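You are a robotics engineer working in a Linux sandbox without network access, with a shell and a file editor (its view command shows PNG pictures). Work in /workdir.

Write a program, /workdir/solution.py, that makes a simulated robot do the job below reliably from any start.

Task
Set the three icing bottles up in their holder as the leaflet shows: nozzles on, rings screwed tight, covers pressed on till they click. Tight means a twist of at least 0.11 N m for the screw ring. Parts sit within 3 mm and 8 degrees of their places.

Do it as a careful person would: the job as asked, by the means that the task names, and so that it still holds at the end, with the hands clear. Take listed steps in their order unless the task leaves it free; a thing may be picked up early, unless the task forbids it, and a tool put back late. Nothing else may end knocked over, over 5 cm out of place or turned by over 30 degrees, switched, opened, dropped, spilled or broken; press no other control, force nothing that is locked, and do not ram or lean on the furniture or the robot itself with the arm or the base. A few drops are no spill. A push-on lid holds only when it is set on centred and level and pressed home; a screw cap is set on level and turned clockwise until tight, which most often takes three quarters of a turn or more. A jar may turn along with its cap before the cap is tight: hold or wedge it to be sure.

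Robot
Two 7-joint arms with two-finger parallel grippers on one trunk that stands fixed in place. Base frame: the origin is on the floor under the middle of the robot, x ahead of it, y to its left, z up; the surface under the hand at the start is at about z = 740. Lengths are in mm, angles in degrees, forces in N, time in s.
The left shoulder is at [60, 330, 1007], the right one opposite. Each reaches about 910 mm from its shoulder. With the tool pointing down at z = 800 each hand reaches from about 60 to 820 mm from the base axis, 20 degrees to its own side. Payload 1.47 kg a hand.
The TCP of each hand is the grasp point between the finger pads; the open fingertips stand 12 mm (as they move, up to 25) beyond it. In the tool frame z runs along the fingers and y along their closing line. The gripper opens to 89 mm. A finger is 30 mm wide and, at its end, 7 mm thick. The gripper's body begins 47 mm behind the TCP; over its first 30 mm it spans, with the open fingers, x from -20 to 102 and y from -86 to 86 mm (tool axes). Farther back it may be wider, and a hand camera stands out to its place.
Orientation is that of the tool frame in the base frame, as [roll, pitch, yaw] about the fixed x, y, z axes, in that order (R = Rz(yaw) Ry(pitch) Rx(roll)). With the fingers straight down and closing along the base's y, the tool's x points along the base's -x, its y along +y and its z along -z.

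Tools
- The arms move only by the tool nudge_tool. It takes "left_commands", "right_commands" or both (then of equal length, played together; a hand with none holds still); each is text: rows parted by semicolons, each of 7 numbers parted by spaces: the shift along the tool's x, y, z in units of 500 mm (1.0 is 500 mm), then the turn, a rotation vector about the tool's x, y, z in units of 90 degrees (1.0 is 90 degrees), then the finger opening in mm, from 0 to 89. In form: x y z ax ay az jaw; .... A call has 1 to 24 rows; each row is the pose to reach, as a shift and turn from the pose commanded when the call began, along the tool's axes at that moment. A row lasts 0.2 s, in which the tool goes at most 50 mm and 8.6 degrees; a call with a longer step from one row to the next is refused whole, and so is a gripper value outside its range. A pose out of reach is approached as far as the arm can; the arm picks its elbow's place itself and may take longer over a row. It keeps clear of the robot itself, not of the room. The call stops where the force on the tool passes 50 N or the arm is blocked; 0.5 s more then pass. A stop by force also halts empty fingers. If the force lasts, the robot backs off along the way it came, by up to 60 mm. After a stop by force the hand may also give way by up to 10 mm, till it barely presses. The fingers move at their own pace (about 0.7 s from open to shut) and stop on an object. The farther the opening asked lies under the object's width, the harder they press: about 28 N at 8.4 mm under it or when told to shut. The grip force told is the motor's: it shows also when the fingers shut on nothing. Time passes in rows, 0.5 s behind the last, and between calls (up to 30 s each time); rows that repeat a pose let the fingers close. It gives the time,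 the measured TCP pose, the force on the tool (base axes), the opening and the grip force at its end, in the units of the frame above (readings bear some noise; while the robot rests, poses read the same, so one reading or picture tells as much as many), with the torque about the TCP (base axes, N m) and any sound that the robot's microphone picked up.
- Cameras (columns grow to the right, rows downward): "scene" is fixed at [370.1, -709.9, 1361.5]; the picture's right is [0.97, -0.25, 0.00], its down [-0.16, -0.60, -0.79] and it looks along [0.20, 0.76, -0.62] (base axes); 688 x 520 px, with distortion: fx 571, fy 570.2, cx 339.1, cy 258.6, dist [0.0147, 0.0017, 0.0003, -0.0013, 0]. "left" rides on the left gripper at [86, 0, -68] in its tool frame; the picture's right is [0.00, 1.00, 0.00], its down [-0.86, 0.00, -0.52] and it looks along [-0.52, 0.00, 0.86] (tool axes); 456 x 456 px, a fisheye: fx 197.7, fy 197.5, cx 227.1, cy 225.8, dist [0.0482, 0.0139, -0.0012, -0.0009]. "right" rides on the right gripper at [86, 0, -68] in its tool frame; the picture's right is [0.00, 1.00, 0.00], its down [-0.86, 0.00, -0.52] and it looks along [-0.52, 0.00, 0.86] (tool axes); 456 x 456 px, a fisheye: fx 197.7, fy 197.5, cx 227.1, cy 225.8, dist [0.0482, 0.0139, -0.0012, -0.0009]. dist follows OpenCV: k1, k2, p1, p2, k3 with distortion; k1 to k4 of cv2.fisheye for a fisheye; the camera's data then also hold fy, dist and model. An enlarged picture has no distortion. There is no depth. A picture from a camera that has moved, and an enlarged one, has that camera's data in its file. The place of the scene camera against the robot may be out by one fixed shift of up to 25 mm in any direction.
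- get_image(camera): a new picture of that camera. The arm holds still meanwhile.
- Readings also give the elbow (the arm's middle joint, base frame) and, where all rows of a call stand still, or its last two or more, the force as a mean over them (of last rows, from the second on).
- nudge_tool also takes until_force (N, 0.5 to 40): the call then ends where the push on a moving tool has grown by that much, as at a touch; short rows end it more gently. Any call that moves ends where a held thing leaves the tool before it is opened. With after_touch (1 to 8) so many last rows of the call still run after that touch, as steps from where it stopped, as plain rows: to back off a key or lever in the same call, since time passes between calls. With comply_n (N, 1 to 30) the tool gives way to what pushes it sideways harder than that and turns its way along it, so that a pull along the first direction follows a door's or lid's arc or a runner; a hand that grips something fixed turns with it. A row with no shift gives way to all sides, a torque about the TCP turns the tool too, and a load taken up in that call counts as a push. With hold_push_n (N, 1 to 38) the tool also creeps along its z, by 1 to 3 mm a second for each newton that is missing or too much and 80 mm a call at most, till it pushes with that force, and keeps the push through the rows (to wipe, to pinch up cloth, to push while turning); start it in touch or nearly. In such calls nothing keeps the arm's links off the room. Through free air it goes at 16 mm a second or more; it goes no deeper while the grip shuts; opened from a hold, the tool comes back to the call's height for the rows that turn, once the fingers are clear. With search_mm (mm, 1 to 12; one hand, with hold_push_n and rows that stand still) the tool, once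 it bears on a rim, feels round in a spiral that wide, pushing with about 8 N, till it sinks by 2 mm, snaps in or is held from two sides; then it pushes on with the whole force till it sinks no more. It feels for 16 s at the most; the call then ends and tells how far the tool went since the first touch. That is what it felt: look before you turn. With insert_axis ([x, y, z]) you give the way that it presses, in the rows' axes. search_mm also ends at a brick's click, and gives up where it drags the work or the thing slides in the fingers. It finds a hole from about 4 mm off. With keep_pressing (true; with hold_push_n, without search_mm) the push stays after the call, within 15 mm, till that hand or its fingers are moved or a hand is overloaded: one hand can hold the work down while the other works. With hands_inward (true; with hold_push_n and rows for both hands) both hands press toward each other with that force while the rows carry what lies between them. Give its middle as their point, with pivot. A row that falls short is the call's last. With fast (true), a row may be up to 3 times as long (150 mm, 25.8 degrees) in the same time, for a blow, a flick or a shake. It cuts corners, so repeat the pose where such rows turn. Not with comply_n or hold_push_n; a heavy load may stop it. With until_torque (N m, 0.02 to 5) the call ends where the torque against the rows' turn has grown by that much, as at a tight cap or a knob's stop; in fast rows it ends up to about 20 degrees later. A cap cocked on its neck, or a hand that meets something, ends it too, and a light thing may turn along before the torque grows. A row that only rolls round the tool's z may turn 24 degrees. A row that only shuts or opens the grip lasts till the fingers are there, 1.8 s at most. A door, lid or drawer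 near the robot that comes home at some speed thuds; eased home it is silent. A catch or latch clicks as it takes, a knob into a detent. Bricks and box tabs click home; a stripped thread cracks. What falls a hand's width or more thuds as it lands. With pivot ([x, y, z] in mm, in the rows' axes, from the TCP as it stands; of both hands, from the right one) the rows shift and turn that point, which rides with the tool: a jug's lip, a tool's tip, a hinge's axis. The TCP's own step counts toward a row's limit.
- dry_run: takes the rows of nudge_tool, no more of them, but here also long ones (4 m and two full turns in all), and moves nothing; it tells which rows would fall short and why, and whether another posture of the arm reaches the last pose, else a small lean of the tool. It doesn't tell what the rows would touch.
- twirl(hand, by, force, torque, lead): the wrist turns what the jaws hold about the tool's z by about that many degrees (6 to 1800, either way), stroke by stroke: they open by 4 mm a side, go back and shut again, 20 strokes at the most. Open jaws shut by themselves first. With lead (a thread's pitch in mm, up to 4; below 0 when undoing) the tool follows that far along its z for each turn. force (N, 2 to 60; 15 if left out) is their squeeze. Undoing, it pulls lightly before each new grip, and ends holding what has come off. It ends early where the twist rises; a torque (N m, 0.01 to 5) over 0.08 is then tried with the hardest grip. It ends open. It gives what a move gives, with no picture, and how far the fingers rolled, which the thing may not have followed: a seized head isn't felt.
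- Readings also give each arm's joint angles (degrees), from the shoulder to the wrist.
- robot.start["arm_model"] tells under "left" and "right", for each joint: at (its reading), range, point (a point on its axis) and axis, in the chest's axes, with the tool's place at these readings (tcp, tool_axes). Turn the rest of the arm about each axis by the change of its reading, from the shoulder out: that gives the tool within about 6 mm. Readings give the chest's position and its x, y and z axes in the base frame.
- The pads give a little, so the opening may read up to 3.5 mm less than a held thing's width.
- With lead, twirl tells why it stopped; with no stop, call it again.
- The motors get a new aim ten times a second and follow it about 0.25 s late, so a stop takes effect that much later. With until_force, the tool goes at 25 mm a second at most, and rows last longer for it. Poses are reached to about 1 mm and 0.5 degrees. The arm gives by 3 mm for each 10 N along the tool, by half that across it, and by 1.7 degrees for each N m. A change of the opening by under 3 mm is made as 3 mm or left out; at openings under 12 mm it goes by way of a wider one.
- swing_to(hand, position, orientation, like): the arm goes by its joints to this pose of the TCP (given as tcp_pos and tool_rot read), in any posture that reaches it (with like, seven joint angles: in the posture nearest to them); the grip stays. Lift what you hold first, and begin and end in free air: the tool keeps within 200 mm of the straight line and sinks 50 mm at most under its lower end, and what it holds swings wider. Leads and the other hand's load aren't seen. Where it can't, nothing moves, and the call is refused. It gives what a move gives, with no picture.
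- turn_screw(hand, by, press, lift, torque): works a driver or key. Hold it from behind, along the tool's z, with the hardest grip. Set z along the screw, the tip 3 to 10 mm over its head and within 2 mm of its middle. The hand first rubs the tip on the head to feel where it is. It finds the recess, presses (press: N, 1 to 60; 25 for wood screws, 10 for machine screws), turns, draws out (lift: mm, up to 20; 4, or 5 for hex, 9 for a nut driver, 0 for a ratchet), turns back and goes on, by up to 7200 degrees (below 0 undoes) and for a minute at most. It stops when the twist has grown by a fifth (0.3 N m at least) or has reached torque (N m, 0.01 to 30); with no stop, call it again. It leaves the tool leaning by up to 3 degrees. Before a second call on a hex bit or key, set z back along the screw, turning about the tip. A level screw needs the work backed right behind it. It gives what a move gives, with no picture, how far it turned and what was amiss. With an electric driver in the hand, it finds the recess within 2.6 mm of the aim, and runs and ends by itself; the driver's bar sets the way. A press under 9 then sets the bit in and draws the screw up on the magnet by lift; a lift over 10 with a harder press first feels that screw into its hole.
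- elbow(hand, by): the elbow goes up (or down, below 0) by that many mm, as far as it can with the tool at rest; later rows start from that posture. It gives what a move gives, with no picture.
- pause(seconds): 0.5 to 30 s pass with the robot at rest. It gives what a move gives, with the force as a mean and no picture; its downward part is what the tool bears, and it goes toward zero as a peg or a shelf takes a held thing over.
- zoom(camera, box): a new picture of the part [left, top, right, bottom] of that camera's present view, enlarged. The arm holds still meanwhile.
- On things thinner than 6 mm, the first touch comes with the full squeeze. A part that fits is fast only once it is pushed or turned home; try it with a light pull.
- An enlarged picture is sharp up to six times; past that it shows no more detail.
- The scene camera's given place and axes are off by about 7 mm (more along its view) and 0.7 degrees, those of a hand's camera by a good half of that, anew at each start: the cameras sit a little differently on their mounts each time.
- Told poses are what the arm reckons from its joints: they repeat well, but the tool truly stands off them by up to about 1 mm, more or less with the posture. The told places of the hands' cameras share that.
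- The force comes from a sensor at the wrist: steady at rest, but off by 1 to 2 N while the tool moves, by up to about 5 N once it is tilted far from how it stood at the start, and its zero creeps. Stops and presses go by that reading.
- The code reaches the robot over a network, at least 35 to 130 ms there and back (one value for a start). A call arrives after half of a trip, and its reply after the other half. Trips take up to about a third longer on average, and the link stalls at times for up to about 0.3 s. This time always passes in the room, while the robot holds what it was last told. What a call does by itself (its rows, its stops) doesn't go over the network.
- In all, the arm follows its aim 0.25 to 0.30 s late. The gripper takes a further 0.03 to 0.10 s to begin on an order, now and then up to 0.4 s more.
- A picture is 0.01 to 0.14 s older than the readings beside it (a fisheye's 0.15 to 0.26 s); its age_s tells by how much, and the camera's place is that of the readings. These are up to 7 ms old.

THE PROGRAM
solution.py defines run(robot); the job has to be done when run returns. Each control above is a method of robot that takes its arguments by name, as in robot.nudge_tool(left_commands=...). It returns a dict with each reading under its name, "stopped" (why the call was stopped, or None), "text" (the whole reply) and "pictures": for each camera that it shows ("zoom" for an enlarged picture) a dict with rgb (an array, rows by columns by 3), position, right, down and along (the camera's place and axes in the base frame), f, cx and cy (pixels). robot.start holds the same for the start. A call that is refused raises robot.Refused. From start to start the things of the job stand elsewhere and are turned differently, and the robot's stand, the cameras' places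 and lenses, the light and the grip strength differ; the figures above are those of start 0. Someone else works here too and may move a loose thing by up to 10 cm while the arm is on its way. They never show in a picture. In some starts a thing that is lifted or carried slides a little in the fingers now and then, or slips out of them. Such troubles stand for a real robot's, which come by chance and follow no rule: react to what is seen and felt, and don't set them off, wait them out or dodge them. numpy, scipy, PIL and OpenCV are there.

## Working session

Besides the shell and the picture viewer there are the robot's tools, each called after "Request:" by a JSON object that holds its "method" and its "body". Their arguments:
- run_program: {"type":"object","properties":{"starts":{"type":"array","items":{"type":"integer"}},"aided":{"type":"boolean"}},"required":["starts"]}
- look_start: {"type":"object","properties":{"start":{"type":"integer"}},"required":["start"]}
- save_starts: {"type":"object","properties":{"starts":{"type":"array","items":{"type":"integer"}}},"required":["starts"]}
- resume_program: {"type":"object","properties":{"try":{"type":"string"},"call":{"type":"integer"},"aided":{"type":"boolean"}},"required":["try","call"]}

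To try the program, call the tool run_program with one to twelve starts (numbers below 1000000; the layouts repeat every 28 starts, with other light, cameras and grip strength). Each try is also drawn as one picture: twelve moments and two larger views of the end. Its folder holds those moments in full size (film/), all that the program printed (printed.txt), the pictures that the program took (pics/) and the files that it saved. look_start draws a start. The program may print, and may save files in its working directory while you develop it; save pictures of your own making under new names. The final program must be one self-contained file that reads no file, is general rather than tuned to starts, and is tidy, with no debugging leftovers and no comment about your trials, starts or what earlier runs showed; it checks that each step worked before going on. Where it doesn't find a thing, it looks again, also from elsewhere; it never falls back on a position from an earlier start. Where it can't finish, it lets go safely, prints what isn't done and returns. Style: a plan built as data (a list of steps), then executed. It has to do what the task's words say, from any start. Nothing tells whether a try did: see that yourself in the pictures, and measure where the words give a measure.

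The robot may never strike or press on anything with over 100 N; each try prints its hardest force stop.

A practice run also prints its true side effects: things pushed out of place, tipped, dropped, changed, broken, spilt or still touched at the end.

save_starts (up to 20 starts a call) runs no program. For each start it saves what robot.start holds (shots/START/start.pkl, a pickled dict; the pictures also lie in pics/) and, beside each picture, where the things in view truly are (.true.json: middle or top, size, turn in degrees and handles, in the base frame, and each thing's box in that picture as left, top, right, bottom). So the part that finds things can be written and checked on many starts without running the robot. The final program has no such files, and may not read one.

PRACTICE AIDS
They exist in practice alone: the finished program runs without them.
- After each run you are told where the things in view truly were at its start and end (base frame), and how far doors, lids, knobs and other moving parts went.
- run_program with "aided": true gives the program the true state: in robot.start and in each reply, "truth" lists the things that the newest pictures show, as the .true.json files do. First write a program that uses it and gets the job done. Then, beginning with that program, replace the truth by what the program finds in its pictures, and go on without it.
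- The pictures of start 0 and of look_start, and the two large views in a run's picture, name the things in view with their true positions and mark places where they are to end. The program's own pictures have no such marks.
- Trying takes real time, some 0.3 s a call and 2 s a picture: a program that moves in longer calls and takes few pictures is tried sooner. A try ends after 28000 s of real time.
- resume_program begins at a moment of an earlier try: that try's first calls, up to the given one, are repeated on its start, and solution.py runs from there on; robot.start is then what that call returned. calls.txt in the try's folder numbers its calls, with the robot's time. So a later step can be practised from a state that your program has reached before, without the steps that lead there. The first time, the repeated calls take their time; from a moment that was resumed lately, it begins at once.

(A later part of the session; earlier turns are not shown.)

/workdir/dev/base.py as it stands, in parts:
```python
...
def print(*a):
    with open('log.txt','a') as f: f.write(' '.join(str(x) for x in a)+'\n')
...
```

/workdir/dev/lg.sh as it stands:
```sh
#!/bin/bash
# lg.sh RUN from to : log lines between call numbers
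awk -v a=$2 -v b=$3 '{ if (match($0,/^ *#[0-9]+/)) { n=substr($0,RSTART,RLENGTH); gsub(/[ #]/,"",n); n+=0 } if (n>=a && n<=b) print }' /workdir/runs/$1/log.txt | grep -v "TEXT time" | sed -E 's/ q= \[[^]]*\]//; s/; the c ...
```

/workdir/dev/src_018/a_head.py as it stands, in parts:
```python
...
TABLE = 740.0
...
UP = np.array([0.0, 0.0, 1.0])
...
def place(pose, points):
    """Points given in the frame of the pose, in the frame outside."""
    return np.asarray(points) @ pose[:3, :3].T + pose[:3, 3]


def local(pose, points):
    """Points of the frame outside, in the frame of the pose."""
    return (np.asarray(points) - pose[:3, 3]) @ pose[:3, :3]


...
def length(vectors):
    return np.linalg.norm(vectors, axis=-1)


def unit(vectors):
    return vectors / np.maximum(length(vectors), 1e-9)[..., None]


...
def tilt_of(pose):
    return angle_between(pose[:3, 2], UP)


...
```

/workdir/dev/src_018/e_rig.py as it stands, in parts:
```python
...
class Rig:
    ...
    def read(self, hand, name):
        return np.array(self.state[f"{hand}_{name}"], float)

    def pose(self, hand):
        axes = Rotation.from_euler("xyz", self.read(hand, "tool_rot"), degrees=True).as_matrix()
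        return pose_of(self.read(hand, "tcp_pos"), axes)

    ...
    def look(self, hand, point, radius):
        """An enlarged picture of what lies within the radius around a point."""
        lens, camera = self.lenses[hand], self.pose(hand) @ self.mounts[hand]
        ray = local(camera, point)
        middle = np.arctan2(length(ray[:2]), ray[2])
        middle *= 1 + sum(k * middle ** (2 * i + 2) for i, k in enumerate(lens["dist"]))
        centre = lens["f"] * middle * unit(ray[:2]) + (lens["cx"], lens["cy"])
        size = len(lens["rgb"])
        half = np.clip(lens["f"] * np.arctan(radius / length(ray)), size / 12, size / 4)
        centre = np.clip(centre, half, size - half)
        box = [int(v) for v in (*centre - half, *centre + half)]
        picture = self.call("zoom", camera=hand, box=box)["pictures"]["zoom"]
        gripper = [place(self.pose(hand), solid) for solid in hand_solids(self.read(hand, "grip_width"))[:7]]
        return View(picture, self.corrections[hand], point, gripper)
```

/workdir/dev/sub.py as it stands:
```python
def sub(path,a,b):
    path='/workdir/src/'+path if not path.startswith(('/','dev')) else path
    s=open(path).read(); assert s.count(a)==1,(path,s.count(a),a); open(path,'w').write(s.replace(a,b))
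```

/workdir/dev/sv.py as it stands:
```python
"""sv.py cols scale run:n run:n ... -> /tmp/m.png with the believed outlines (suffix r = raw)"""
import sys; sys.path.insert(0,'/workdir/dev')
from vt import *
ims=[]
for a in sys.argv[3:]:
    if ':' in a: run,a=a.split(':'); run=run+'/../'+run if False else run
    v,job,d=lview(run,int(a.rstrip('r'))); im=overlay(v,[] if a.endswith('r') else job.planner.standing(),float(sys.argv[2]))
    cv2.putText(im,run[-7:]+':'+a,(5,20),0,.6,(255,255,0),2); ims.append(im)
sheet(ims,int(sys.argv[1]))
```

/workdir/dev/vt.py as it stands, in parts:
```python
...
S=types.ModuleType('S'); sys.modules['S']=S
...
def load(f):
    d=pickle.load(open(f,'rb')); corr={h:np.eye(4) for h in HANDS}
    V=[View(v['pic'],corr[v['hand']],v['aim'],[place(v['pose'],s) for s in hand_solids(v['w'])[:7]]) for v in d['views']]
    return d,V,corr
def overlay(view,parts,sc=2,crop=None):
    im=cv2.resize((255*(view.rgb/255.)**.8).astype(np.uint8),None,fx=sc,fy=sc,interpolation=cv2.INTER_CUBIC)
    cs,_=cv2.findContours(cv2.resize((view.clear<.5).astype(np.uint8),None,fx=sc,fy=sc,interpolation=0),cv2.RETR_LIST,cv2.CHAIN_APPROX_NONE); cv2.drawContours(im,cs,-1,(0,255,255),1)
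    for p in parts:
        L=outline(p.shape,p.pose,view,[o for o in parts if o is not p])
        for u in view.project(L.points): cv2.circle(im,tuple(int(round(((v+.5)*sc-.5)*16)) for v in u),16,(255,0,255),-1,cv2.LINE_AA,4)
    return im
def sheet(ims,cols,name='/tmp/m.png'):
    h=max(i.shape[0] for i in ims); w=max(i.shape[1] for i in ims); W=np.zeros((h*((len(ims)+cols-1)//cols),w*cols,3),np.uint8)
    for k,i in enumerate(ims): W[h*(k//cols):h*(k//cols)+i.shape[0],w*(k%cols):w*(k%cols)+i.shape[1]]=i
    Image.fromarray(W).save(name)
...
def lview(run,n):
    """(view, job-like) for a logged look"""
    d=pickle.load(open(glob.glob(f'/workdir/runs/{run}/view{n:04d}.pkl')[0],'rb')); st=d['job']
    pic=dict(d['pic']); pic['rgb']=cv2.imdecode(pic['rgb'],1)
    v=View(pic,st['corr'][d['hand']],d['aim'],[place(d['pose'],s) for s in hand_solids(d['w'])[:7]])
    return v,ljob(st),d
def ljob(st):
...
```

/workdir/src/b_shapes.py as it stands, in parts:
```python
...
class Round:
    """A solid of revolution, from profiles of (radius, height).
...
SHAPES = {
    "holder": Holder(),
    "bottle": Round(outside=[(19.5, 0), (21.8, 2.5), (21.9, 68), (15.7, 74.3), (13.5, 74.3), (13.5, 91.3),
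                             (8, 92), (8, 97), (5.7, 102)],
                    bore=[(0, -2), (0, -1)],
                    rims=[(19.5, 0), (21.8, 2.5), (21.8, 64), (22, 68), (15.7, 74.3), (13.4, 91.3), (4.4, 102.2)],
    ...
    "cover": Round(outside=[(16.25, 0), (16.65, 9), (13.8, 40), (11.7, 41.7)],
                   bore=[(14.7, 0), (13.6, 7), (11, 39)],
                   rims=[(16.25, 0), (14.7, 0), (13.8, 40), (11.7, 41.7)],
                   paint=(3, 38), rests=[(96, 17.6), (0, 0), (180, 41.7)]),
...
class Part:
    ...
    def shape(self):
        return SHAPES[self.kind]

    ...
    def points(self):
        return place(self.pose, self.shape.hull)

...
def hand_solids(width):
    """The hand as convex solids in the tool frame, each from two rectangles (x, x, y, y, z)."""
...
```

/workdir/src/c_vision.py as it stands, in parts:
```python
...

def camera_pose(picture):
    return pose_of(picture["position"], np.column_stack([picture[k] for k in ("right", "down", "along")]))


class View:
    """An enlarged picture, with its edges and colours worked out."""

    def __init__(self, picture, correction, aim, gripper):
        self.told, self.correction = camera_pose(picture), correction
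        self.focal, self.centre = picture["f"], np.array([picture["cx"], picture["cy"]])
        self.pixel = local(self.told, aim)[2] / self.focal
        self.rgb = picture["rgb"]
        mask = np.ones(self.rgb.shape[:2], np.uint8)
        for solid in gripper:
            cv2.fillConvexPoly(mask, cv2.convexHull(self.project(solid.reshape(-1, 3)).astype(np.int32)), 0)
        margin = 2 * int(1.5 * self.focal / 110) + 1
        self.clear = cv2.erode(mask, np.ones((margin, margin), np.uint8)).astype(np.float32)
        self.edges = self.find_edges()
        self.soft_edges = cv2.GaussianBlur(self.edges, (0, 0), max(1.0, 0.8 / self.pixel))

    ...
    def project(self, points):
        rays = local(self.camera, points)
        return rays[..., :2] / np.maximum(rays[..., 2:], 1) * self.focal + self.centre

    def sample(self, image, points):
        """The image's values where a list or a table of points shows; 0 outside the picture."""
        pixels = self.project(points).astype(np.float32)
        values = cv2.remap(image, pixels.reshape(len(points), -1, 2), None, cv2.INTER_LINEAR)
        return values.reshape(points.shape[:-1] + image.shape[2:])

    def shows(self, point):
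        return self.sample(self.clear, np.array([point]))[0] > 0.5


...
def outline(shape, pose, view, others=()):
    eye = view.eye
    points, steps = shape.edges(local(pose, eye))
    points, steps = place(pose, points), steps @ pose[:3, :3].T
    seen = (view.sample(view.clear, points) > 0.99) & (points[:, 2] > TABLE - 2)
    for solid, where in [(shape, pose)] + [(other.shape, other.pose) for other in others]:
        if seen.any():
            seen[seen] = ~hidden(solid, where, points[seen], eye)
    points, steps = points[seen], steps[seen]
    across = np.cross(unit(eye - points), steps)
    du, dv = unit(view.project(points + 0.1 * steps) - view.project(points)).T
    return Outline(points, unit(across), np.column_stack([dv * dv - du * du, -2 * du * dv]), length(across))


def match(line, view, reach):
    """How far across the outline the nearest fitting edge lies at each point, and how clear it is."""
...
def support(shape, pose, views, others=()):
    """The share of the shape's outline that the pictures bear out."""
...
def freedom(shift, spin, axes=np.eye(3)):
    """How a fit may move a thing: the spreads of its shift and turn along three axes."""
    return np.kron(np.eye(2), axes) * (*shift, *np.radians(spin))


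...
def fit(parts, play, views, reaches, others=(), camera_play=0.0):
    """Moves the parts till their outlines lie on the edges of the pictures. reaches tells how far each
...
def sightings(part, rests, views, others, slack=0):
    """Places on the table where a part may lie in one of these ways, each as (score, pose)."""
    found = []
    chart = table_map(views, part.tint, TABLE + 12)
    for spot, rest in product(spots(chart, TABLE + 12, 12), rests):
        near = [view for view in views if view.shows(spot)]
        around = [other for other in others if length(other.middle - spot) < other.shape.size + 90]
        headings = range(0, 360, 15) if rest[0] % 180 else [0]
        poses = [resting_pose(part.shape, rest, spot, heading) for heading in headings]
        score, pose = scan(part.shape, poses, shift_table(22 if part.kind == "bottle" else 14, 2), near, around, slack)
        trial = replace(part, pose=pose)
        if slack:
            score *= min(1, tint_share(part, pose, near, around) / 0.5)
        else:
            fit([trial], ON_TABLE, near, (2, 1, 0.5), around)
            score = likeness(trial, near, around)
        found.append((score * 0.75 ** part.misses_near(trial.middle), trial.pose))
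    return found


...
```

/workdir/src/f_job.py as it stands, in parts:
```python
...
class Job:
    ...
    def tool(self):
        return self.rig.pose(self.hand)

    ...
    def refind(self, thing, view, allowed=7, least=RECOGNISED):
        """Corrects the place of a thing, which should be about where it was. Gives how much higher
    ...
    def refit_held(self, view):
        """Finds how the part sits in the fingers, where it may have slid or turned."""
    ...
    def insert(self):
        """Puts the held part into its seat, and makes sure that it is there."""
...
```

View /tmp/m.png

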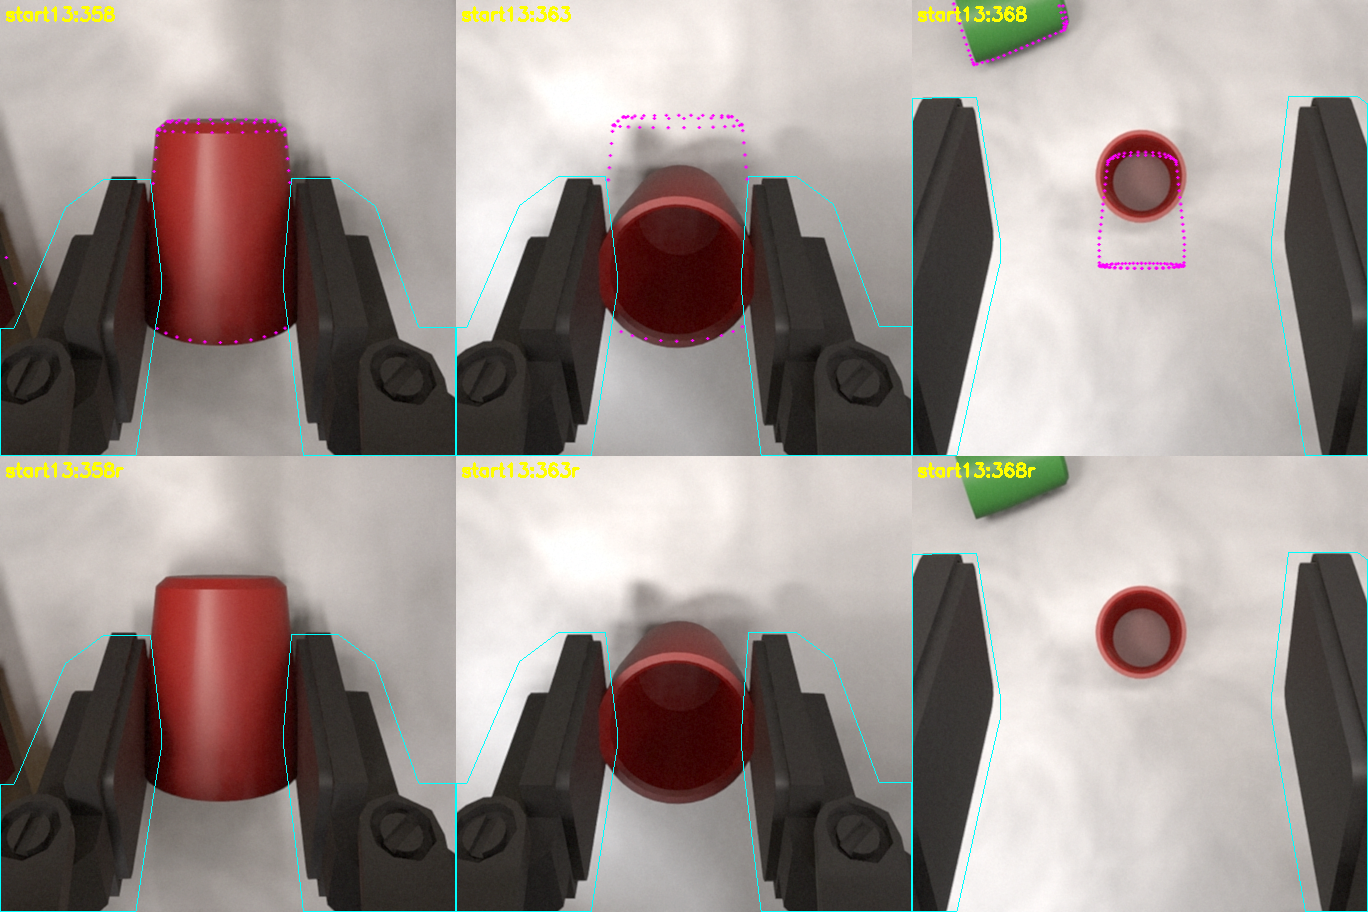

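```bash
cd /workdir && dev/lg.sh 019_start12 528 560 200 | cut -c1-200; python3 dev/sv.py 3 1.0 019_start12:542r 543 656r 019_start16:437r 019_start18:350r 019_start19:406r 2>&1 | tail -1
```

```text
  #528 761.4 nudge r n=1 d=[-0.0,-0.0,0.0] a=[0.0,0.0,-0.0] j=34  p= [720.8,-115.3,867.2] [179.8,-0.1,140.7] F= [-0.3,-0.5,1.6] T= [0.11,-0.06,0.0] w= 34.4 0.1  
  #529 762.8 nudge r n=3 d=[13.7,-20.7,-99.5] a=[-0.0,0.0,0.0] j=34  p= [697.6,-121.8,966.5] [179.8,0.0,140.7] F= [-0.2,-0.5,0.1] T= [0.07,0.0,0.0] w= 34.4 0.1  
== mount(red cover) [call 529,t=763]
  -> route(red cover) right cost=13 lean=12 direct=True
  take(red cover) 
    reach(red cover) 
      #530 767.0 swing r to=[399.7,-335.6,969.1] like=[0,-35,0,151,-2,52,12]  p= [399.5,-336.2,968.0] [-180.0,-12.1,-10.1] F= [0.3,-0.7,-0.1] T= [0.09,0.06,0.02] w= 34.4 0.0  
      #531 look r r=150 px=0.71 age=0.213
      -> refind(red cover) like=0.69 moved=[0.7,-0.2,0.0] err=[0.3,1.0,-0.6] ttilt=96
      -> refind(blue cover) like=0.54 moved=[0.8,-0.5,0.0] err=[0.1,1.0,-0.6] ttilt=96
      #532 768.7 nudge r n=5 d=[-32.2,-0.7,153.9] a=[-0.1,-0.1,0.6] j=47  p= [400.2,-335.1,811.6] [179.9,-11.8,-10.6] F= [0.1,-1.0,-0.5] T= [0.13,0.01,0.03] w= 47.7 0.0  
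      #533 look r r=47 px=0.21 age=0.198
      -> refind(red cover) like=0.58 moved=[-0.6,-0.3,0.0] err=[-0.3,0.7,-0.6] ttilt=96
      #534 769.8 nudge r n=1 d=[-0.4,0.9,0.8] a=[0.1,0.2,0.1] j=47  p= [400.3,-336.0,810.3] [180.0,-11.9,-10.6] F= [0.2,-0.8,-0.5] T= [0.09,0.04,0.03] w= 47.7 0.0  
      #535 772.2 nudge r n=9 d=[-9.1,0.0,40.9] a=[-0.0,0.1,0.1] j=47 {'until_force': 6} p= [399.5,-335.7,768.7] [-179.8,-12.2,-10.7] F= [0.4,-0.6,0.0] T= [0.06,0.09,0.02] w= 47.7 0.1  
    -> reach(red cover) high by 0.3
    #536 773.4 nudge r n=1 d=[0.0,-0.0,0.0] a=[-0.0,-0.0,-0.0] j=0  p= [399.3,-335.7,768.5] [-179.8,-12.2,-10.9] F= [0.2,-0.6,-0.2] T= [0.07,0.05,0.02] w= 33.2 27.5  
    #537 look r r=47 px=0.22 age=0.224
  -> take(red cover) err=[-0.4,-0.1,-1.5] ttilt=96 tilt=95.8 corr=[-0.5,-1.1,-2.2]
  insert() 
    carry(39.0) 
      -> low_way(red cover) [787,790,812,875,891,917]
      #538 774.5 nudge r n=1 d=[3.8,-0.1,-17.8] a=[-0.0,-0.0,-0.0] j=0  p= [399.7,-335.3,787.0] [-179.8,-12.2,-11.0] F= [-0.1,-0.6,-0.5] T= [0.08,-0.01,0.02] w= 33.2 27.8  
      #539 779.8 nudge r n=24 d=[89.9,-212.6,-85.7] a=[-52.7,-30.9,-112.1] j=0  p= [508.5,-140.6,890.0] [162.7,56.0,96.3] F= [0.8,-1.4,0.5] T= [0.17,0.15,0.02] w= 33.2 27.8  
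      #540 782.0 nudge r n=8 d=[14.4,60.4,-48.2] a=[-19.4,-24.1,-17.5] j=0  p= [545.2,-74.6,914.0] [-175.8,83.8,138.9] F= [0.5,-2.5,-0.5] T= [-0.03,0.0,0.22] w= 33.2 27.6  
      -> arm_clear(red cover) True
      #541 782.8 nudge r n=1 d=[9.1,-0.5,1.1] a=[-0.0,0.2,-0.0] j=0  p= [544.1,-75.6,904.1] [-175.7,83.7,139.0] F= [0.1,-2.4,-1.5] T= [-0.1,-0.07,0.26] w= 33.2 27.6  
    #542 look r r=70 px=0.34 age=0.213
    -> refit_held() sup=0.48 moved=[1.4,-1.6,2.7] tool=[-2.9,0.2,1.6] turn=[0.1,-0.7,-0.9] err=[1.9,-2.2,2.8] ttilt=1
    -> refind(red ring) like=0.46 moved=[-0.8,1.2,0.0] err=[-0.6,0.7,0.0] ttilt=0
      #543 783.7 nudge r n=1 d=[1.8,1.1,-2.9] a=[-0.1,0.8,0.9] j=0  p= [542.5,-72.1,902.8] [175.7,82.6,130.4] F= [0.3,-2.3,-0.2] T= [0.0,0.04,0.23] w= 33.2 28.1  
      #544 787.4 nudge r n=18 d=[42.7,-0.7,6.0] a=[-0.0,-0.3,-0.1] j=0 {'until_force': 4} p= [543.4,-72.6,871.5] [176.9,83.1,131.6] F= [0.8,-2.3,0.3] T= [-0.02,0.0,0.22] w= 33.2 27.9 STOP row 16 (righ
    -> lower(39.0) gap 7.9
    feel_in() 
      #545 797.5 nudge r n=2 d=[0.0,0.0,0.0] a=[-0.0,0.0,-0.0] j=0 {'hold_push_n': 8,'search_mm': 4} p= [547.2,-75.7,866.6] [-175.9,83.9,138.1] F= [-0.1,-2.3,2.4] T= [-0.02,0.03,0.18] w= 33.2 28.3 STO
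    #546 799.1 nudge r n=1 d=[-1.6,-0.0,-0.2] a=[0.0,-0.0,0.0] j=0  p= [547.0,-75.8,868.7] [-175.6,83.9,138.3] F= [0.3,-2.2,-0.3] T= [-0.01,0.02,0.21] w= 33.2 27.3  
    #547 799.8 nudge r n=1 d=[-35.6,-0.3,-3.8] a=[0.0,0.0,-0.0] j=0  p= [547.3,-76.7,903.7] [-174.6,83.9,139.3] F= [0.8,-2.7,0.2] T= [0.04,0.08,0.2] w= 33.2 27.8  
    #548 look r r=70 px=0.35 age=0.202
    -> refit_held() sup=0.52 moved=[1.4,-1.7,2.0] tool=[-1.8,0.1,0.1] turn=[0.1,-5.3,-0.7] err=[3.2,-2.5,4.3] ttilt=4
    -> refind(red ring) like=0.37 moved=[1.9,-0.4,0.0] err=[0.3,1.3,0.0] ttilt=0
      #549 800.8 nudge r n=1 d=[1.8,0.7,-4.9] a=[-0.2,6.3,1.7] j=0  p= [543.7,-71.5,902.8] [174.1,77.6,128.1] F= [0.5,-2.5,-0.1] T= [0.06,0.08,0.22] w= 33.2 28.3  
      #550 804.5 nudge r n=19 d=[42.1,-1.2,10.4] a=[-0.0,0.0,-0.2] j=0 {'until_force': 4} p= [545.4,-73.0,872.3] [174.0,77.6,128.0] F= [0.3,-2.7,0.4] T= [0.03,0.06,0.24] w= 33.2 27.9 STOP row 16 (righ
    -> lower(39.0) gap 8.9
    feel_in() 
      #551 821.7 nudge r n=2 d=[0.0,-0.0,0.0] a=[0.0,0.0,0.0] j=0 {'hold_push_n': 8,'search_mm': 4} p= [545.9,-72.9,871.9] [173.2,78.0,126.3] F= [0.6,-1.7,6.9] T= [-0.1,0.07,0.16] w= 33.2 27.7  
    #552 822.5 nudge r n=1 d=[-4.2,0.2,-1.0] a=[0.0,-0.0,-0.0] j=0  p= [544.8,-74.1,871.7] [174.1,77.7,127.2] F= [0.5,-2.2,0.2] T= [0.08,0.09,0.2] w= 33.2 27.9  
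    #553 824.0 nudge r n=1 d=[-29.7,0.7,-6.4] a=[0.0,-0.0,0.0] j=0  p= [545.4,-74.1,901.6] [174.0,77.8,127.0] F= [0.6,-1.9,0.1] T= [0.05,0.08,0.16] w= 33.2 28.2  
    #554 look r r=70 px=0.35 age=0.196
    -> refit_held() sup=0.53 moved=[-0.4,-0.1,-0.7] tool=[1.1,-0.4,-1.4] turn=[-0.0,-3.8,0.1] err=[1.9,-2.5,2.8] ttilt=2
    -> refind(red ring) like=0.5 moved=[-1.2,-1.7,0.0] err=[-0.9,-0.4,0.0] ttilt=0
      #555 825.9 nudge r n=1 d=[-3.0,-1.1,-0.6] a=[0.1,4.0,-0.2] j=0  p= [543.9,-75.1,904.9] [177.4,73.8,130.3] F= [0.6,-2.3,-0.2] T= [0.06,0.06,0.19] w= 33.2 27.7  
      #556 829.7 nudge r n=19 d=[41.5,0.1,12.4] a=[-0.1,-0.0,0.3] j=0 {'until_force': 4} p= [545.1,-75.5,872.6] [175.8,73.9,128.8] F= [0.8,-2.0,0.2] T= [0.04,0.05,0.15] w= 33.2 27.8 STOP row 17 (right
    -> lower(39.0) gap 7.0
    feel_in() 
      #557 846.9 nudge r n=2 d=[0.0,-0.0,0.0] a=[-0.0,-0.0,-0.0] j=0 {'hold_push_n': 8,'search_mm': 4} p= [545.0,-76.9,870.9] [175.5,74.0,126.9] F= [-0.1,-1.5,7.2] T= [-0.06,0.07,0.21] w= 33.2 27.9  
    #558 847.7 nudge r n=1 d=[-4.4,0.1,-1.4] a=[-0.0,0.0,0.0] j=0  p= [544.0,-77.7,871.0] [176.0,73.7,127.4] F= [0.2,-1.6,0.8] T= [0.09,0.06,0.22] w= 33.2 27.7  
    #559 848.6 nudge r n=1 d=[-32.3,0.7,-9.4] a=[-0.0,-0.0,-0.0] j=0  p= [544.5,-77.6,904.7] [176.2,73.8,127.6] F= [0.7,-2.0,0.0] T= [0.07,0.08,0.15] w= 33.2 27.9  
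    TROUBLE in insert() the red cover does not go into its seat 
  TROUBLE in mount(red cover) the red cover does not go into its seat 
== recover() [call 559,t=849]
  lay_down() 
    carry(20) 
      -> low_way(red cover) [913,922,909,876,823,792,789]
      #560 849.5 nudge r n=1 d=[-8.4,0.2,-2.4] a=[-0.0,-0.0,-0.0] j=0  p= [544.6,-77.8,912.6] [176.4,73.7,127.7] F= [0.6,-2.1,-0.2] T= [0.04,0.05,0.16] w= 33.2 27.6  
IndexError: list index out of range
```

```bash
cd /workdir && cat > /tmp/c1.py <<'E'
import sys; sys.path.insert(0,'/workdir/dev')
from vt import *
ims=[]
for run,n in [('019_start12',542),('019_start12',656),('019_start16',437),('019_start19',406)]:
    v,job,d=lview(run,n)
    p=job.held
    def crop(im):
        c=(v.project(p.pose[:3,3]-5*UP)+.5)*2.4; x,y=int(c[0]),int(c[1]); im=np.pad(im,((300,300),(300,300),(0,0))); return im[y+300-260:y+300+200,x+300-170:x+300+170]
    ims.append((crop(overlay(v,[],2.4)),crop(overlay(v,[p],2.4))))
    job.refit_held(v); ims[-1]+=(crop(overlay(v,[p],2.4)),)
sheet([i[k] for k in (0,1,2) for i in ims],4)
E
python3 /tmp/c1.py
```

```text
(no output)
```

View /tmp/m.png

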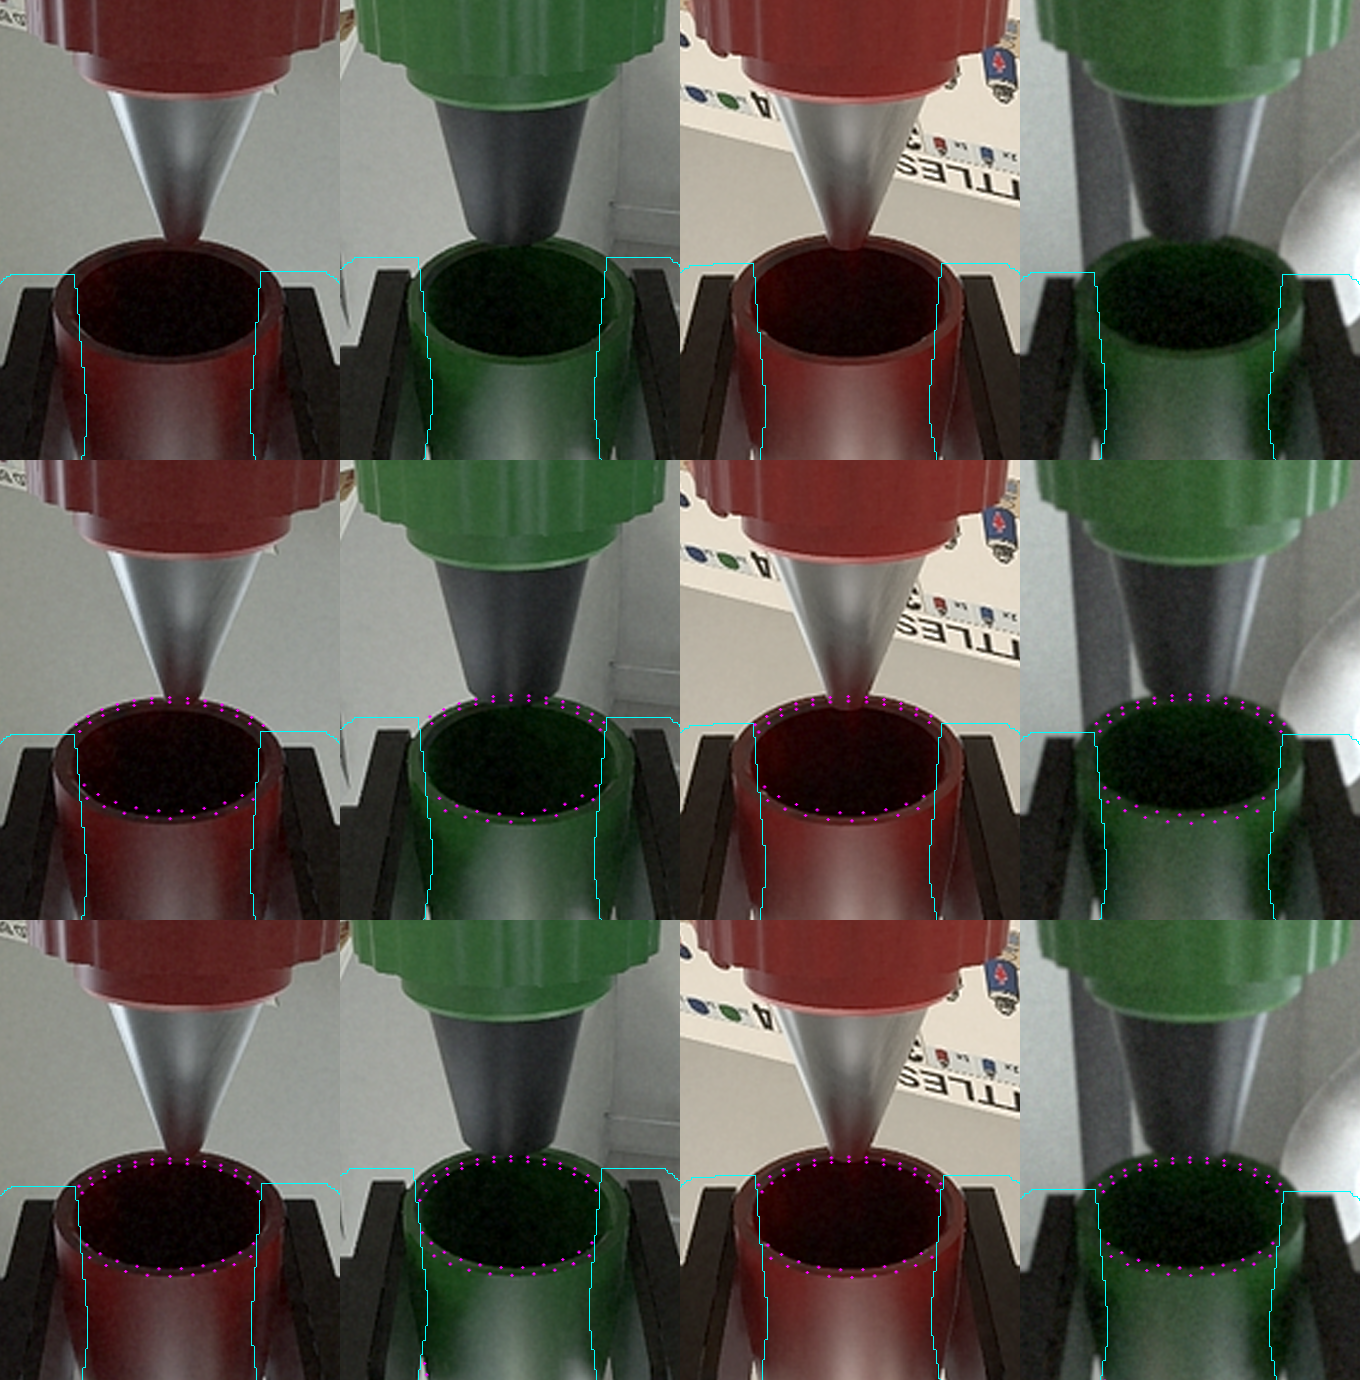

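```bash
cd /workdir && nproc && free -g | head -2 && cp -r src dev/src_019 && cat > dev/heldset.py <<'E'
"""index of logged views taken for refit_held: (run, n, kind, in_insert)"""
import re,glob,pickle,os
out=[]
for f in sorted(glob.glob('/workdir/runs/0[12][0-9]_start*/log.txt')):
    run=f.split('/')[-2]
    if run[:3]<'018': continue
    L=open(f).read().splitlines(); part=None
    for i,l in enumerate(L):
        m=re.match(r'== mount\((.*?)\)',l)
        if m: part=m.group(1)
        if '-> refit_held' in l:
            n=int(re.search(r'#(\d+) look',L[i-1]).group(1))
            out.append((run,n,part,'refind(' in L[i+1],'r=70' in L[i-1]))
pickle.dump(out,open('/workdir/dev/heldset.pkl','wb')); print(len(out))
from collections import Counter; print(Counter((o[2].split()[-1],o[4]) for o in out))
E
python3 dev/heldset.py
```

```text
2
               total        used        free      shared  buff/cache   available
Mem:               3           0           3           0           0           3
263
Counter({('cover', True): 68, ('bottle', True): 61, ('nozzle', True): 61, ('ring', True): 61, ('cover', False): 11, ('nozzle', False): 1})
```

```bash
cd /workdir && python3 - <<'E'
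import sys; sys.path.insert(0,'dev')
from sub import sub
sub('c_vision.py','''    def __init__(self, picture, correction, aim, gripper):
        self.told, self.correction = camera_pose(picture), correction''','''    def __init__(self, picture, correction, aim, tool, width):
        self.told, self.correction, self.tool, self.width = camera_pose(picture), correction, tool, width''')
sub('c_vision.py','''        for solid in gripper:
            cv2.fillConvexPoly(mask, cv2.convexHull(self.project(solid.reshape(-1, 3)).astype(np.int32)), 0)''','''        for solid in hand_solids(width)[:7]:
            corners = self.project(place(tool, solid.reshape(-1, 3)))
            cv2.fillConvexPoly(mask, cv2.convexHull(corners.astype(np.int32)), 0)''')
sub('c_vision.py','''    def shows(self, point):
        return self.sample(self.clear, np.array([point]))[0] > 0.5
''','''    def shows(self, points):
        """Which points are in the picture, and either clear of the fingers or between them."""
        framed = (np.abs(self.project(points) / self.clear.shape[::-1] - 0.5) < 0.49).all(-1)
        between = (np.abs(local(self.tool, points)) < (45, self.width / 2 + 2, 40)).all(-1)
        return (self.sample(self.clear, points) > 0.99) | (framed & between & BETWEEN)
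''')
sub('c_vision.py','seen = (view.sample(view.clear, points) > 0.99) & (points[:, 2] > TABLE - 2)','seen = view.shows(points) & (points[:, 2] > TABLE - 2)')
sub('c_vision.py','near = [view for view in views if view.shows(spot)]','near = [view for view in views if view.shows(spot[None])[0]]')
sub('c_vision.py','\n\ndef camera_pose(picture):','\nBETWEEN = True\n\n\ndef camera_pose(picture):')
sub('e_rig.py','''        gripper = [place(self.pose(hand), solid) for solid in hand_solids(self.read(hand, "grip_width"))[:7]]
        return View(picture, self.corrections[hand], point, gripper)''','''        return View(picture, self.corrections[hand], point, self.pose(hand), self.read(hand, "grip_width"))''')
sub('dev/vt.py',"[place(v['pose'],s) for s in hand_solids(v['w'])[:7]]","v['pose'],v['w']")
sub('dev/vt.py',"[place(d['pose'],s) for s in hand_solids(d['w'])[:7]]","d['pose'],d['w']")
E
cat > /tmp/c2.py <<'E'
import sys; sys.path.insert(0,'/workdir/dev')
from vt import *
H=[h for h in pickle.load(open('/workdir/dev/heldset.pkl','rb')) if 'cover' in h[2] and h[4]]
acc=np.zeros((21,25)); cnt=0; accn=np.zeros((21,25))
rs=np.linspace(12,17,21); hs=np.linspace(-1,11,25)
for run,n,*_ in H:
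    v,job,d=lview(run,n); p=job.held
    eye=local(p.pose,v.eye)
    if eye[2]>-20: continue
    fit([p],freedom((1,.5,1),(.5,.5,.5),job.tool[:3,:3]),[v],(1,.5,.3,.3))
    eye=local(p.pose,v.eye); a0=np.arctan2(eye[1],eye[0])
    cnt+=1
    for i,r in enumerate(rs):
        for j,h in enumerate(hs):
            ang=a0+np.pi+np.linspace(-1.7,1.7,40)
            pts=np.column_stack([r*np.cos(ang),r*np.sin(ang),np.full(40,h)]); st=np.cross(UP,pts)*.05
            P=place(p.pose,pts); st=st@p.pose[:3,:3].T
            du,dv=unit(v.project(P+.1*st)-v.project(P)).T
            e=(v.sample(v.edges,P)*np.column_stack([dv*dv-du*du,-2*du*dv])).sum(1)
            acc[i,j]+=e.mean()
print(cnt); print('     ',' '.join(f'{h:4.1f}' for h in hs))
for r,row in zip(rs,acc/cnt): print(f'{r:5.2f}',' '.join(f'{100*x:4.0f}' for x in row))
E
python3 /tmp/c2.py
```

```text
50
      -1.0 -0.5  0.0  0.5  1.0  1.5  2.0  2.5  3.0  3.5  4.0  4.5  5.0  5.5  6.0  6.5  7.0  7.5  8.0  8.5  9.0  9.5 10.0 10.5 11.0
12.00   22   29   31   19    7    4    4    3    3    3    2    2    1    1    0   -0   -0   -2   -3   -3   -4   -4   -5   -5   -6
12.25   22   27   34   24   10    4    4    4    3    3    2    2    1    1    0   -0   -0   -2   -3   -3   -4   -4   -5   -5   -6
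12.50   23   25   35   30   14    4    4    4    3    3    2    2    2    1    0   -0   -1   -2   -3   -4   -4   -4   -5   -5   -5
12.75   24   24   34   36   20    6    3    4    4    3    3    2    2    1    1   -0   -1   -2   -3   -4   -4   -4   -5   -5   -5
13.00   26   24   32   41   29   11    4    3    4    3    3    3    2    2    1   -0   -1   -2   -3   -4   -5   -4   -5   -5   -5
13.25   28   24   29   42   38   18    6    4    4    4    4    4    3    2    1   -0   -1   -2   -3   -4   -5   -5   -5   -5   -5
13.50   29   24   26   40   46   28   12    6    6    5    5    4    3    2    1   -0   -1   -2   -3   -4   -5   -5   -5   -5   -5
13.75   31   24   22   34   50   39   19   10    7    6    5    5    4    2    1   -0   -1   -2   -3   -4   -5   -5   -5   -5   -5
14.00   32   25   19   26   46   47   27   14    9    7    6    5    4    2    1   -0   -1   -2   -3   -4   -4   -5   -5   -4   -5
14.25   34   28   19   19   36   48   34   18   10    8    6    5    4    3    1   -0   -1   -2   -3   -4   -4   -5   -5   -4   -4
14.50   35   31   20   15   25   43   38   21   11    8    6    4    3    3    1    0   -1   -2   -3   -4   -4   -5   -5   -4   -4
14.75   35   34   23   14   17   35   39   25   13    8    5    4    3    3    2    0   -1   -2   -3   -4   -4   -4   -5   -4   -4
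15.00   33   37   27   15   13   27   38   28   15    8    5    4    3    2    2    0   -1   -2   -3   -3   -4   -4   -4   -4   -4
15.25   29   39   32   17   11   19   34   31   18    9    6    4    3    2    2    0   -1   -2   -3   -3   -3   -4   -4   -5   -4
15.50   25   39   37   21   11   14   28   32   21   11    6    4    2    2    1    0   -1   -2   -2   -3   -3   -4   -4   -5   -5
15.75   19   37   42   27   13   11   22   31   24   14    7    4    2    1    1    0   -0   -1   -2   -2   -3   -4   -4   -5   -5
16.00   13   31   45   35   18   11   17   29   27   16    9    5    3    2    1    1    0   -0   -1   -2   -3   -3   -4   -4   -5
16.25    7   23   45   43   25   13   15   26   29   20   12    7    5    3    2    1    1    1   -0   -1   -1   -2   -3   -4   -4
16.50    3   14   38   48   33   18   15   24   30   24   15   10    7    5    3    3    2    2    1    0   -0   -1   -2   -3   -3
16.75   -0    7   27   47   40   24   16   21   29   27   19   13    9    7    5    4    3    3    2    1    0   -0   -1   -2   -2
17.00   -1    2   16   40   43   28   17   18   27   28   21   14   10    8    6    5    4    3    3    2    1    0   -0   -1   -2
```

```bash
cd /workdir && cat > dev/h1.py <<'E'
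"""h1.py kind variant... : errors of refit_held / refind over the logged insert views"""
import sys; sys.path.insert(0,'/workdir/dev')
from vt import *
import copy
def tr(d,part):
    key={"holder":"holder","bottle":"icing bottle","ring":"screw ring","cover":"nozzle cover"}.get(part.kind,part.kind+" nozzle")
    th=[t for t in d['truth'] if key in t['name']]
    if not th: return None
    t=min(th,key=lambda t:length(np.array(t['centre'])-part.middle))
    return t if length(np.array(t['centre'])-part.middle)<25 else None
def evaluate(kind,variants,show=2.0):
    H=[h for h in pickle.load(open('/workdir/dev/heldset.pkl','rb')) if kind in h[2] and h[4]]
    res={k:[] for k in variants}
    for run,n,*_ in H:
        v,job,d=lview(run,n)
        for name,setup in variants.items():
            setup(); job=ljob(d['job']); p=job.held; t=tr(d,p)
            bottle,_,ring,_=job.stacks[p.colour]; base={"bottle":job.holder,"cover":ring}.get(p.kind,bottle)
            tb=tr(d,base)
            if t is None or tb is None: continue
            before=p.pose
            try:
                job.refit_held(v); s=support(p.shape,p.pose,[v]); hi=job.refind(base,v,14)
            except Trouble as e: print(name,run,n,e); continue
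            e=p.middle-t['centre']; eb=base.middle-tb['centre']+hi*UP
            res[name].append((run,n,length((e-eb)[:2]),(e-eb)[2],tilt_of(p.pose)-t['tilt'],s,length(p.pose[:3,3]-before[:3,3]),length(e[:2]),length(eb[:2])))
    for name,r in res.items():
        a=np.array([x[2:] for x in r]); print(f"{name:12s} n={len(a)} rel xy med {np.median(a[:,0]):.2f} p90 {np.percentile(a[:,0],90):.2f} max {a[:,0].max():.2f} | z sd {a[:,1].std():.2f} | tilt err rms {np.sqrt((a[:,2]**2).mean()):.2f} | sup {a[:,3].mean():.2f} min {a[:,3].min():.2f} | moved med {np.median(a[:,4]):.2f} | held xy {a[:,5].mean():.2f} base xy {a[:,6].mean():.2f}")
        print('    ',' '.join(f"{x[0][1:3]}s{x[0][9:]}:{x[1]}={x[2]:.1f}" for x in r if x[2]>show))
    return res
E
cat > /tmp/c3.py <<'E'
import sys; sys.path.insert(0,'/workdir/dev')
from h1 import *
old=SHAPES['cover']
def cov(rims,bore): return Round(outside=[(16.25, 0), (16.65, 9), (13.8, 40), (11.7, 41.7)],bore=bore,rims=rims+[(13.8, 40), (11.7, 41.7)],paint=(3, 38), rests=[(96, 17.6), (0, 0), (180, 41.7)])
new=cov([(16.25, 0), (14.7, 0),(13.9,1.15)],[(14.7, 0),(13.7,1.0),(13.6, 7), (11, 39)])
def var(shape,b):
    def f(): SHAPES['cover']=shape; S.BETWEEN=b
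    return f
evaluate('cover',{'old':var(old,False),'between':var(old,True),'bead':var(new,False),'both':var(new,True)})
E
time python3 /tmp/c3.py
```

```text
old          n=68 rel xy med 1.15 p90 3.52 max 4.81 | z sd 1.54 | tilt err rms 0.88 | sup 0.49 min 0.37 | moved med 0.85 | held xy 1.84 base xy 1.46
     18s11:531=2.6 18s5:369=2.1 19s12:542=3.8 19s12:548=4.8 19s12:554=3.5 19s12:656=4.1 19s12:663=3.9 19s12:670=4.0 19s14:497=2.8 19s16:437=4.1 19s16:444=3.6 19s16:474=3.5 19s18:350=3.2 19s19:406=2.9
between      n=68 rel xy med 1.02 p90 1.92 max 3.61 | z sd 1.07 | tilt err rms 0.79 | sup 0.49 min 0.37 | moved med 0.98 | held xy 1.42 base xy 1.46
     18s11:531=2.1 18s5:369=2.2 19s12:554=3.5 19s12:663=3.2 19s12:670=3.6 19s16:444=3.5 19s22:478=2.1
bead         n=68 rel xy med 0.97 p90 1.78 max 2.30 | z sd 0.82 | tilt err rms 0.62 | sup 0.52 min 0.41 | moved med 0.99 | held xy 1.40 base xy 1.46
     18s5:369=2.3 19s12:548=2.2 19s12:663=2.0
both         n=68 rel xy med 0.87 p90 1.67 max 2.44 | z sd 0.89 | tilt err rms 0.59 | sup 0.52 min 0.40 | moved med 1.06 | held xy 1.28 base xy 1.46
     18s5:369=2.2 19s12:663=2.4 19s22:478=2.1
real	0m29.293s
user	0m29.210s
sys	0m0.209s
```

```bash
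cd /workdir && python3 - <<'E'
import sys; sys.path.insert(0,'dev')
from sub import sub
sub('b_shapes.py','''                   bore=[(14.7, 0), (13.6, 7), (11, 39)],
                   rims=[(16.25, 0), (14.7, 0), (13.8, 40), (11.7, 41.7)],''','''                   bore=[(14.7, 0), (13.7, 1), (13.6, 7), (11, 39)],
                   rims=[(16.25, 0), (14.7, 0), (13.9, 1.15), (13.8, 40), (11.7, 41.7)],''')
sub('dev/h1.py',"length(e[:2]),length(eb[:2])))","length(e[:2]),length(eb[:2]),e@ray,eb@ray,(e-eb)@np.cross(UP,ray),local(p.pose,v.eye)[2]))")
sub('dev/h1.py',"            res[name].append(","            ray=unit((base.middle-v.eye)*(1,1,0))\n            res[name].append(")
sub('dev/h1.py',"        print('    ',' '.join(","        for m in (a[:,10]<0,a[:,10]>=0):\n            if m.any(): print(f'     {m.sum()} along: held {a[m,7].mean():.2f}/{a[m,7].std():.2f} base {a[m,8].mean():.2f}/{a[m,8].std():.2f} rel {(a[m,7]-a[m,8]).mean():.2f}/{(a[m,7]-a[m,8]).std():.2f} across {a[m,9].mean():.2f}/{a[m,9].std():.2f}')\n        print('    ',' '.join(")
E
cat > /tmp/c3.py <<'E'
import sys; sys.path.insert(0,'/workdir/dev')
from h1 import *
def var(b):
    def f(): S.BETWEEN=b
    return f
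for k in ('cover','ring','nozzle','bottle'):
    print(k); evaluate(k,{'mask':var(False),'between':var(True)},1.8)
E
time python3 /tmp/c3.py
```

```text
cover
mask         n=68 rel xy med 0.97 p90 1.78 max 2.30 | z sd 0.82 | tilt err rms 0.62 | sup 0.52 min 0.41 | moved med 0.99 | held xy 1.40 base xy 1.46
     51 along: held 1.14/0.81 base 0.51/1.03 rel 0.62/0.72 across -0.02/0.65
     17 along: held 0.89/0.82 base 1.63/0.81 rel -0.74/0.51 across -0.08/0.56
     18s5:369=2.3 19s12:548=2.2 19s12:663=2.0 19s15:476=1.9 19s16:496=1.8 19s21:382=1.9 19s22:478=1.9
between      n=68 rel xy med 0.87 p90 1.67 max 2.44 | z sd 0.89 | tilt err rms 0.59 | sup 0.52 min 0.40 | moved med 1.06 | held xy 1.28 base xy 1.46
     51 along: held 0.90/0.79 base 0.51/1.03 rel 0.39/0.73 across -0.05/0.65
     17 along: held 0.77/0.84 base 1.63/0.81 rel -0.87/0.52 across -0.07/0.55
     18s5:369=2.2 19s12:663=2.4 19s22:478=2.1
ring
mask         n=61 rel xy med 0.60 p90 1.23 max 1.87 | z sd 0.34 | tilt err rms 0.51 | sup 0.53 min 0.47 | moved med 0.67 | held xy 1.09 base xy 1.15
     61 along: held -0.57/0.98 base -0.52/0.98 rel -0.05/0.58 across -0.06/0.58
     18s5:146=1.9
between      n=61 rel xy med 0.60 p90 1.22 max 1.83 | z sd 0.34 | tilt err rms 0.50 | sup 0.51 min 0.46 | moved med 0.71 | held xy 1.09 base xy 1.15
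     61 along: held -0.54/1.00 base -0.52/0.98 rel -0.02/0.58 across -0.07/0.58
     18s5:146=1.8
nozzle
mask         n=61 rel xy med 0.66 p90 1.30 max 1.92 | z sd 0.65 | tilt err rms 0.52 | sup 0.44 min 0.35 | moved med 0.79 | held xy 1.16 base xy 1.18
     61 along: held -0.56/1.09 base -0.53/0.97 rel -0.03/0.70 across -0.10/0.50
     19s20:130=1.9
between      n=61 rel xy med 0.77 p90 1.66 max 3.93 | z sd 0.62 | tilt err rms 1.37 | sup 0.48 min 0.37 | moved med 1.18 | held xy 1.12 base xy 1.18
     61 along: held 0.08/1.12 base -0.53/0.97 rel 0.61/0.72 across -0.12/0.49
     19s12:211=3.9 19s18:109=1.8
bottle
mask         n=61 rel xy med 0.70 p90 1.37 max 3.84 | z sd 1.49 | tilt err rms 1.28 | sup 0.58 min 0.50 | moved med 0.75 | held xy 1.20 base xy 1.28
     61 along: held -0.01/0.93 base -0.21/1.06 rel 0.20/0.57 across 0.01/0.86
     19s13:73=3.8 19s15:39=2.4 19s20:75=3.0
between      n=61 rel xy med 0.79 p90 1.61 max 3.93 | z sd 2.05 | tilt err rms 1.28 | sup 0.56 min 0.48 | moved med 0.92 | held xy 1.22 base xy 1.28
     61 along: held 0.13/0.94 base -0.21/1.06 rel 0.34/0.58 across -0.04/0.98
     19s13:73=3.9 19s15:39=2.2 19s15:43=3.2 19s20:75=3.2
real	0m58.414s
user	0m58.478s
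sys	0m0.327s
```

```bash
cd /workdir && python3 - <<'E'
import sys; sys.path.insert(0,'dev')
from sub import sub
sub('c_vision.py','''    def shows(self, points):
        """Which points are in the picture, and either clear of the fingers or between them."""
        framed = (np.abs(self.project(points) / self.clear.shape[::-1] - 0.5) < 0.49).all(-1)
        between = (np.abs(local(self.tool, points)) < (45, self.width / 2 + 2, 40)).all(-1)
        return (self.sample(self.clear, points) > 0.99) | (framed & between & BETWEEN)
''','''    def shows(self, points):
        """Which points are in the picture and clear of the fingers."""
        return self.sample(self.clear, points) > 0.99
''')
sub('c_vision.py','\nBETWEEN = True\n\n\ndef camera_pose(picture):','\n\ndef camera_pose(picture):')
sub('c_vision.py','self.told, self.correction, self.tool, self.width = camera_pose(picture), correction, tool, width','self.told, self.correction = camera_pose(picture), correction')
E
cat > /tmp/c1.py <<'E'
import sys; sys.path.insert(0,'/workdir/dev')
from vt import *
ims=[]
for run,n in [('019_start13',73),('019_start15',39),('019_start20',75)]:
    v,job,d=lview(run,n)
    p=job.held
    a=overlay(v,[p],1); s0=support(p.shape,p.pose,[v]); b=p.pose
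    t=replace(p); fit([t],freedom((2, 0.5, 2), (1, 2, 1), job.tool[:3,:3]),[v],(2,1,.5,.3,.3)); s1=support(p.shape,t.pose,[v])
    job.refit_held(v); ims.append((a,overlay(v,[p],1))); print(s0,s1,support(p.shape,p.pose,[v]),t.pose[:3,3]-b[:3,3],tilt_of(t.pose),p.pose[:3,3]-b[:3,3],tilt_of(p.pose))
sheet([i[k] for k in (0,1) for i in ims],3)
E
python3 /tmp/c1.py
```

```text
0.19019904579030925 0.4478308433884408 0.506521387277213 [-0.45896233 -1.08262925 -1.4027106 ] 2.1087726716350192 [  2.14300631  -3.54867875 -10.5009718 ] 8.420510091925847
0.27057209684547756 0.45527416575742646 0.5006875023486684 [-0.07028947 -1.21796022 -1.69394423] 1.2435447976982996 [  0.92209137  -2.2063622  -12.59305612] 4.792573036841496
0.5258525873403529 0.5988288803662745 0.5988288803662745 [-0.58559554  0.2994175  -0.85404646] 0.29695722994989704 [-0.58559554  0.2994175  -0.85404646] 0.29695722994989704
```

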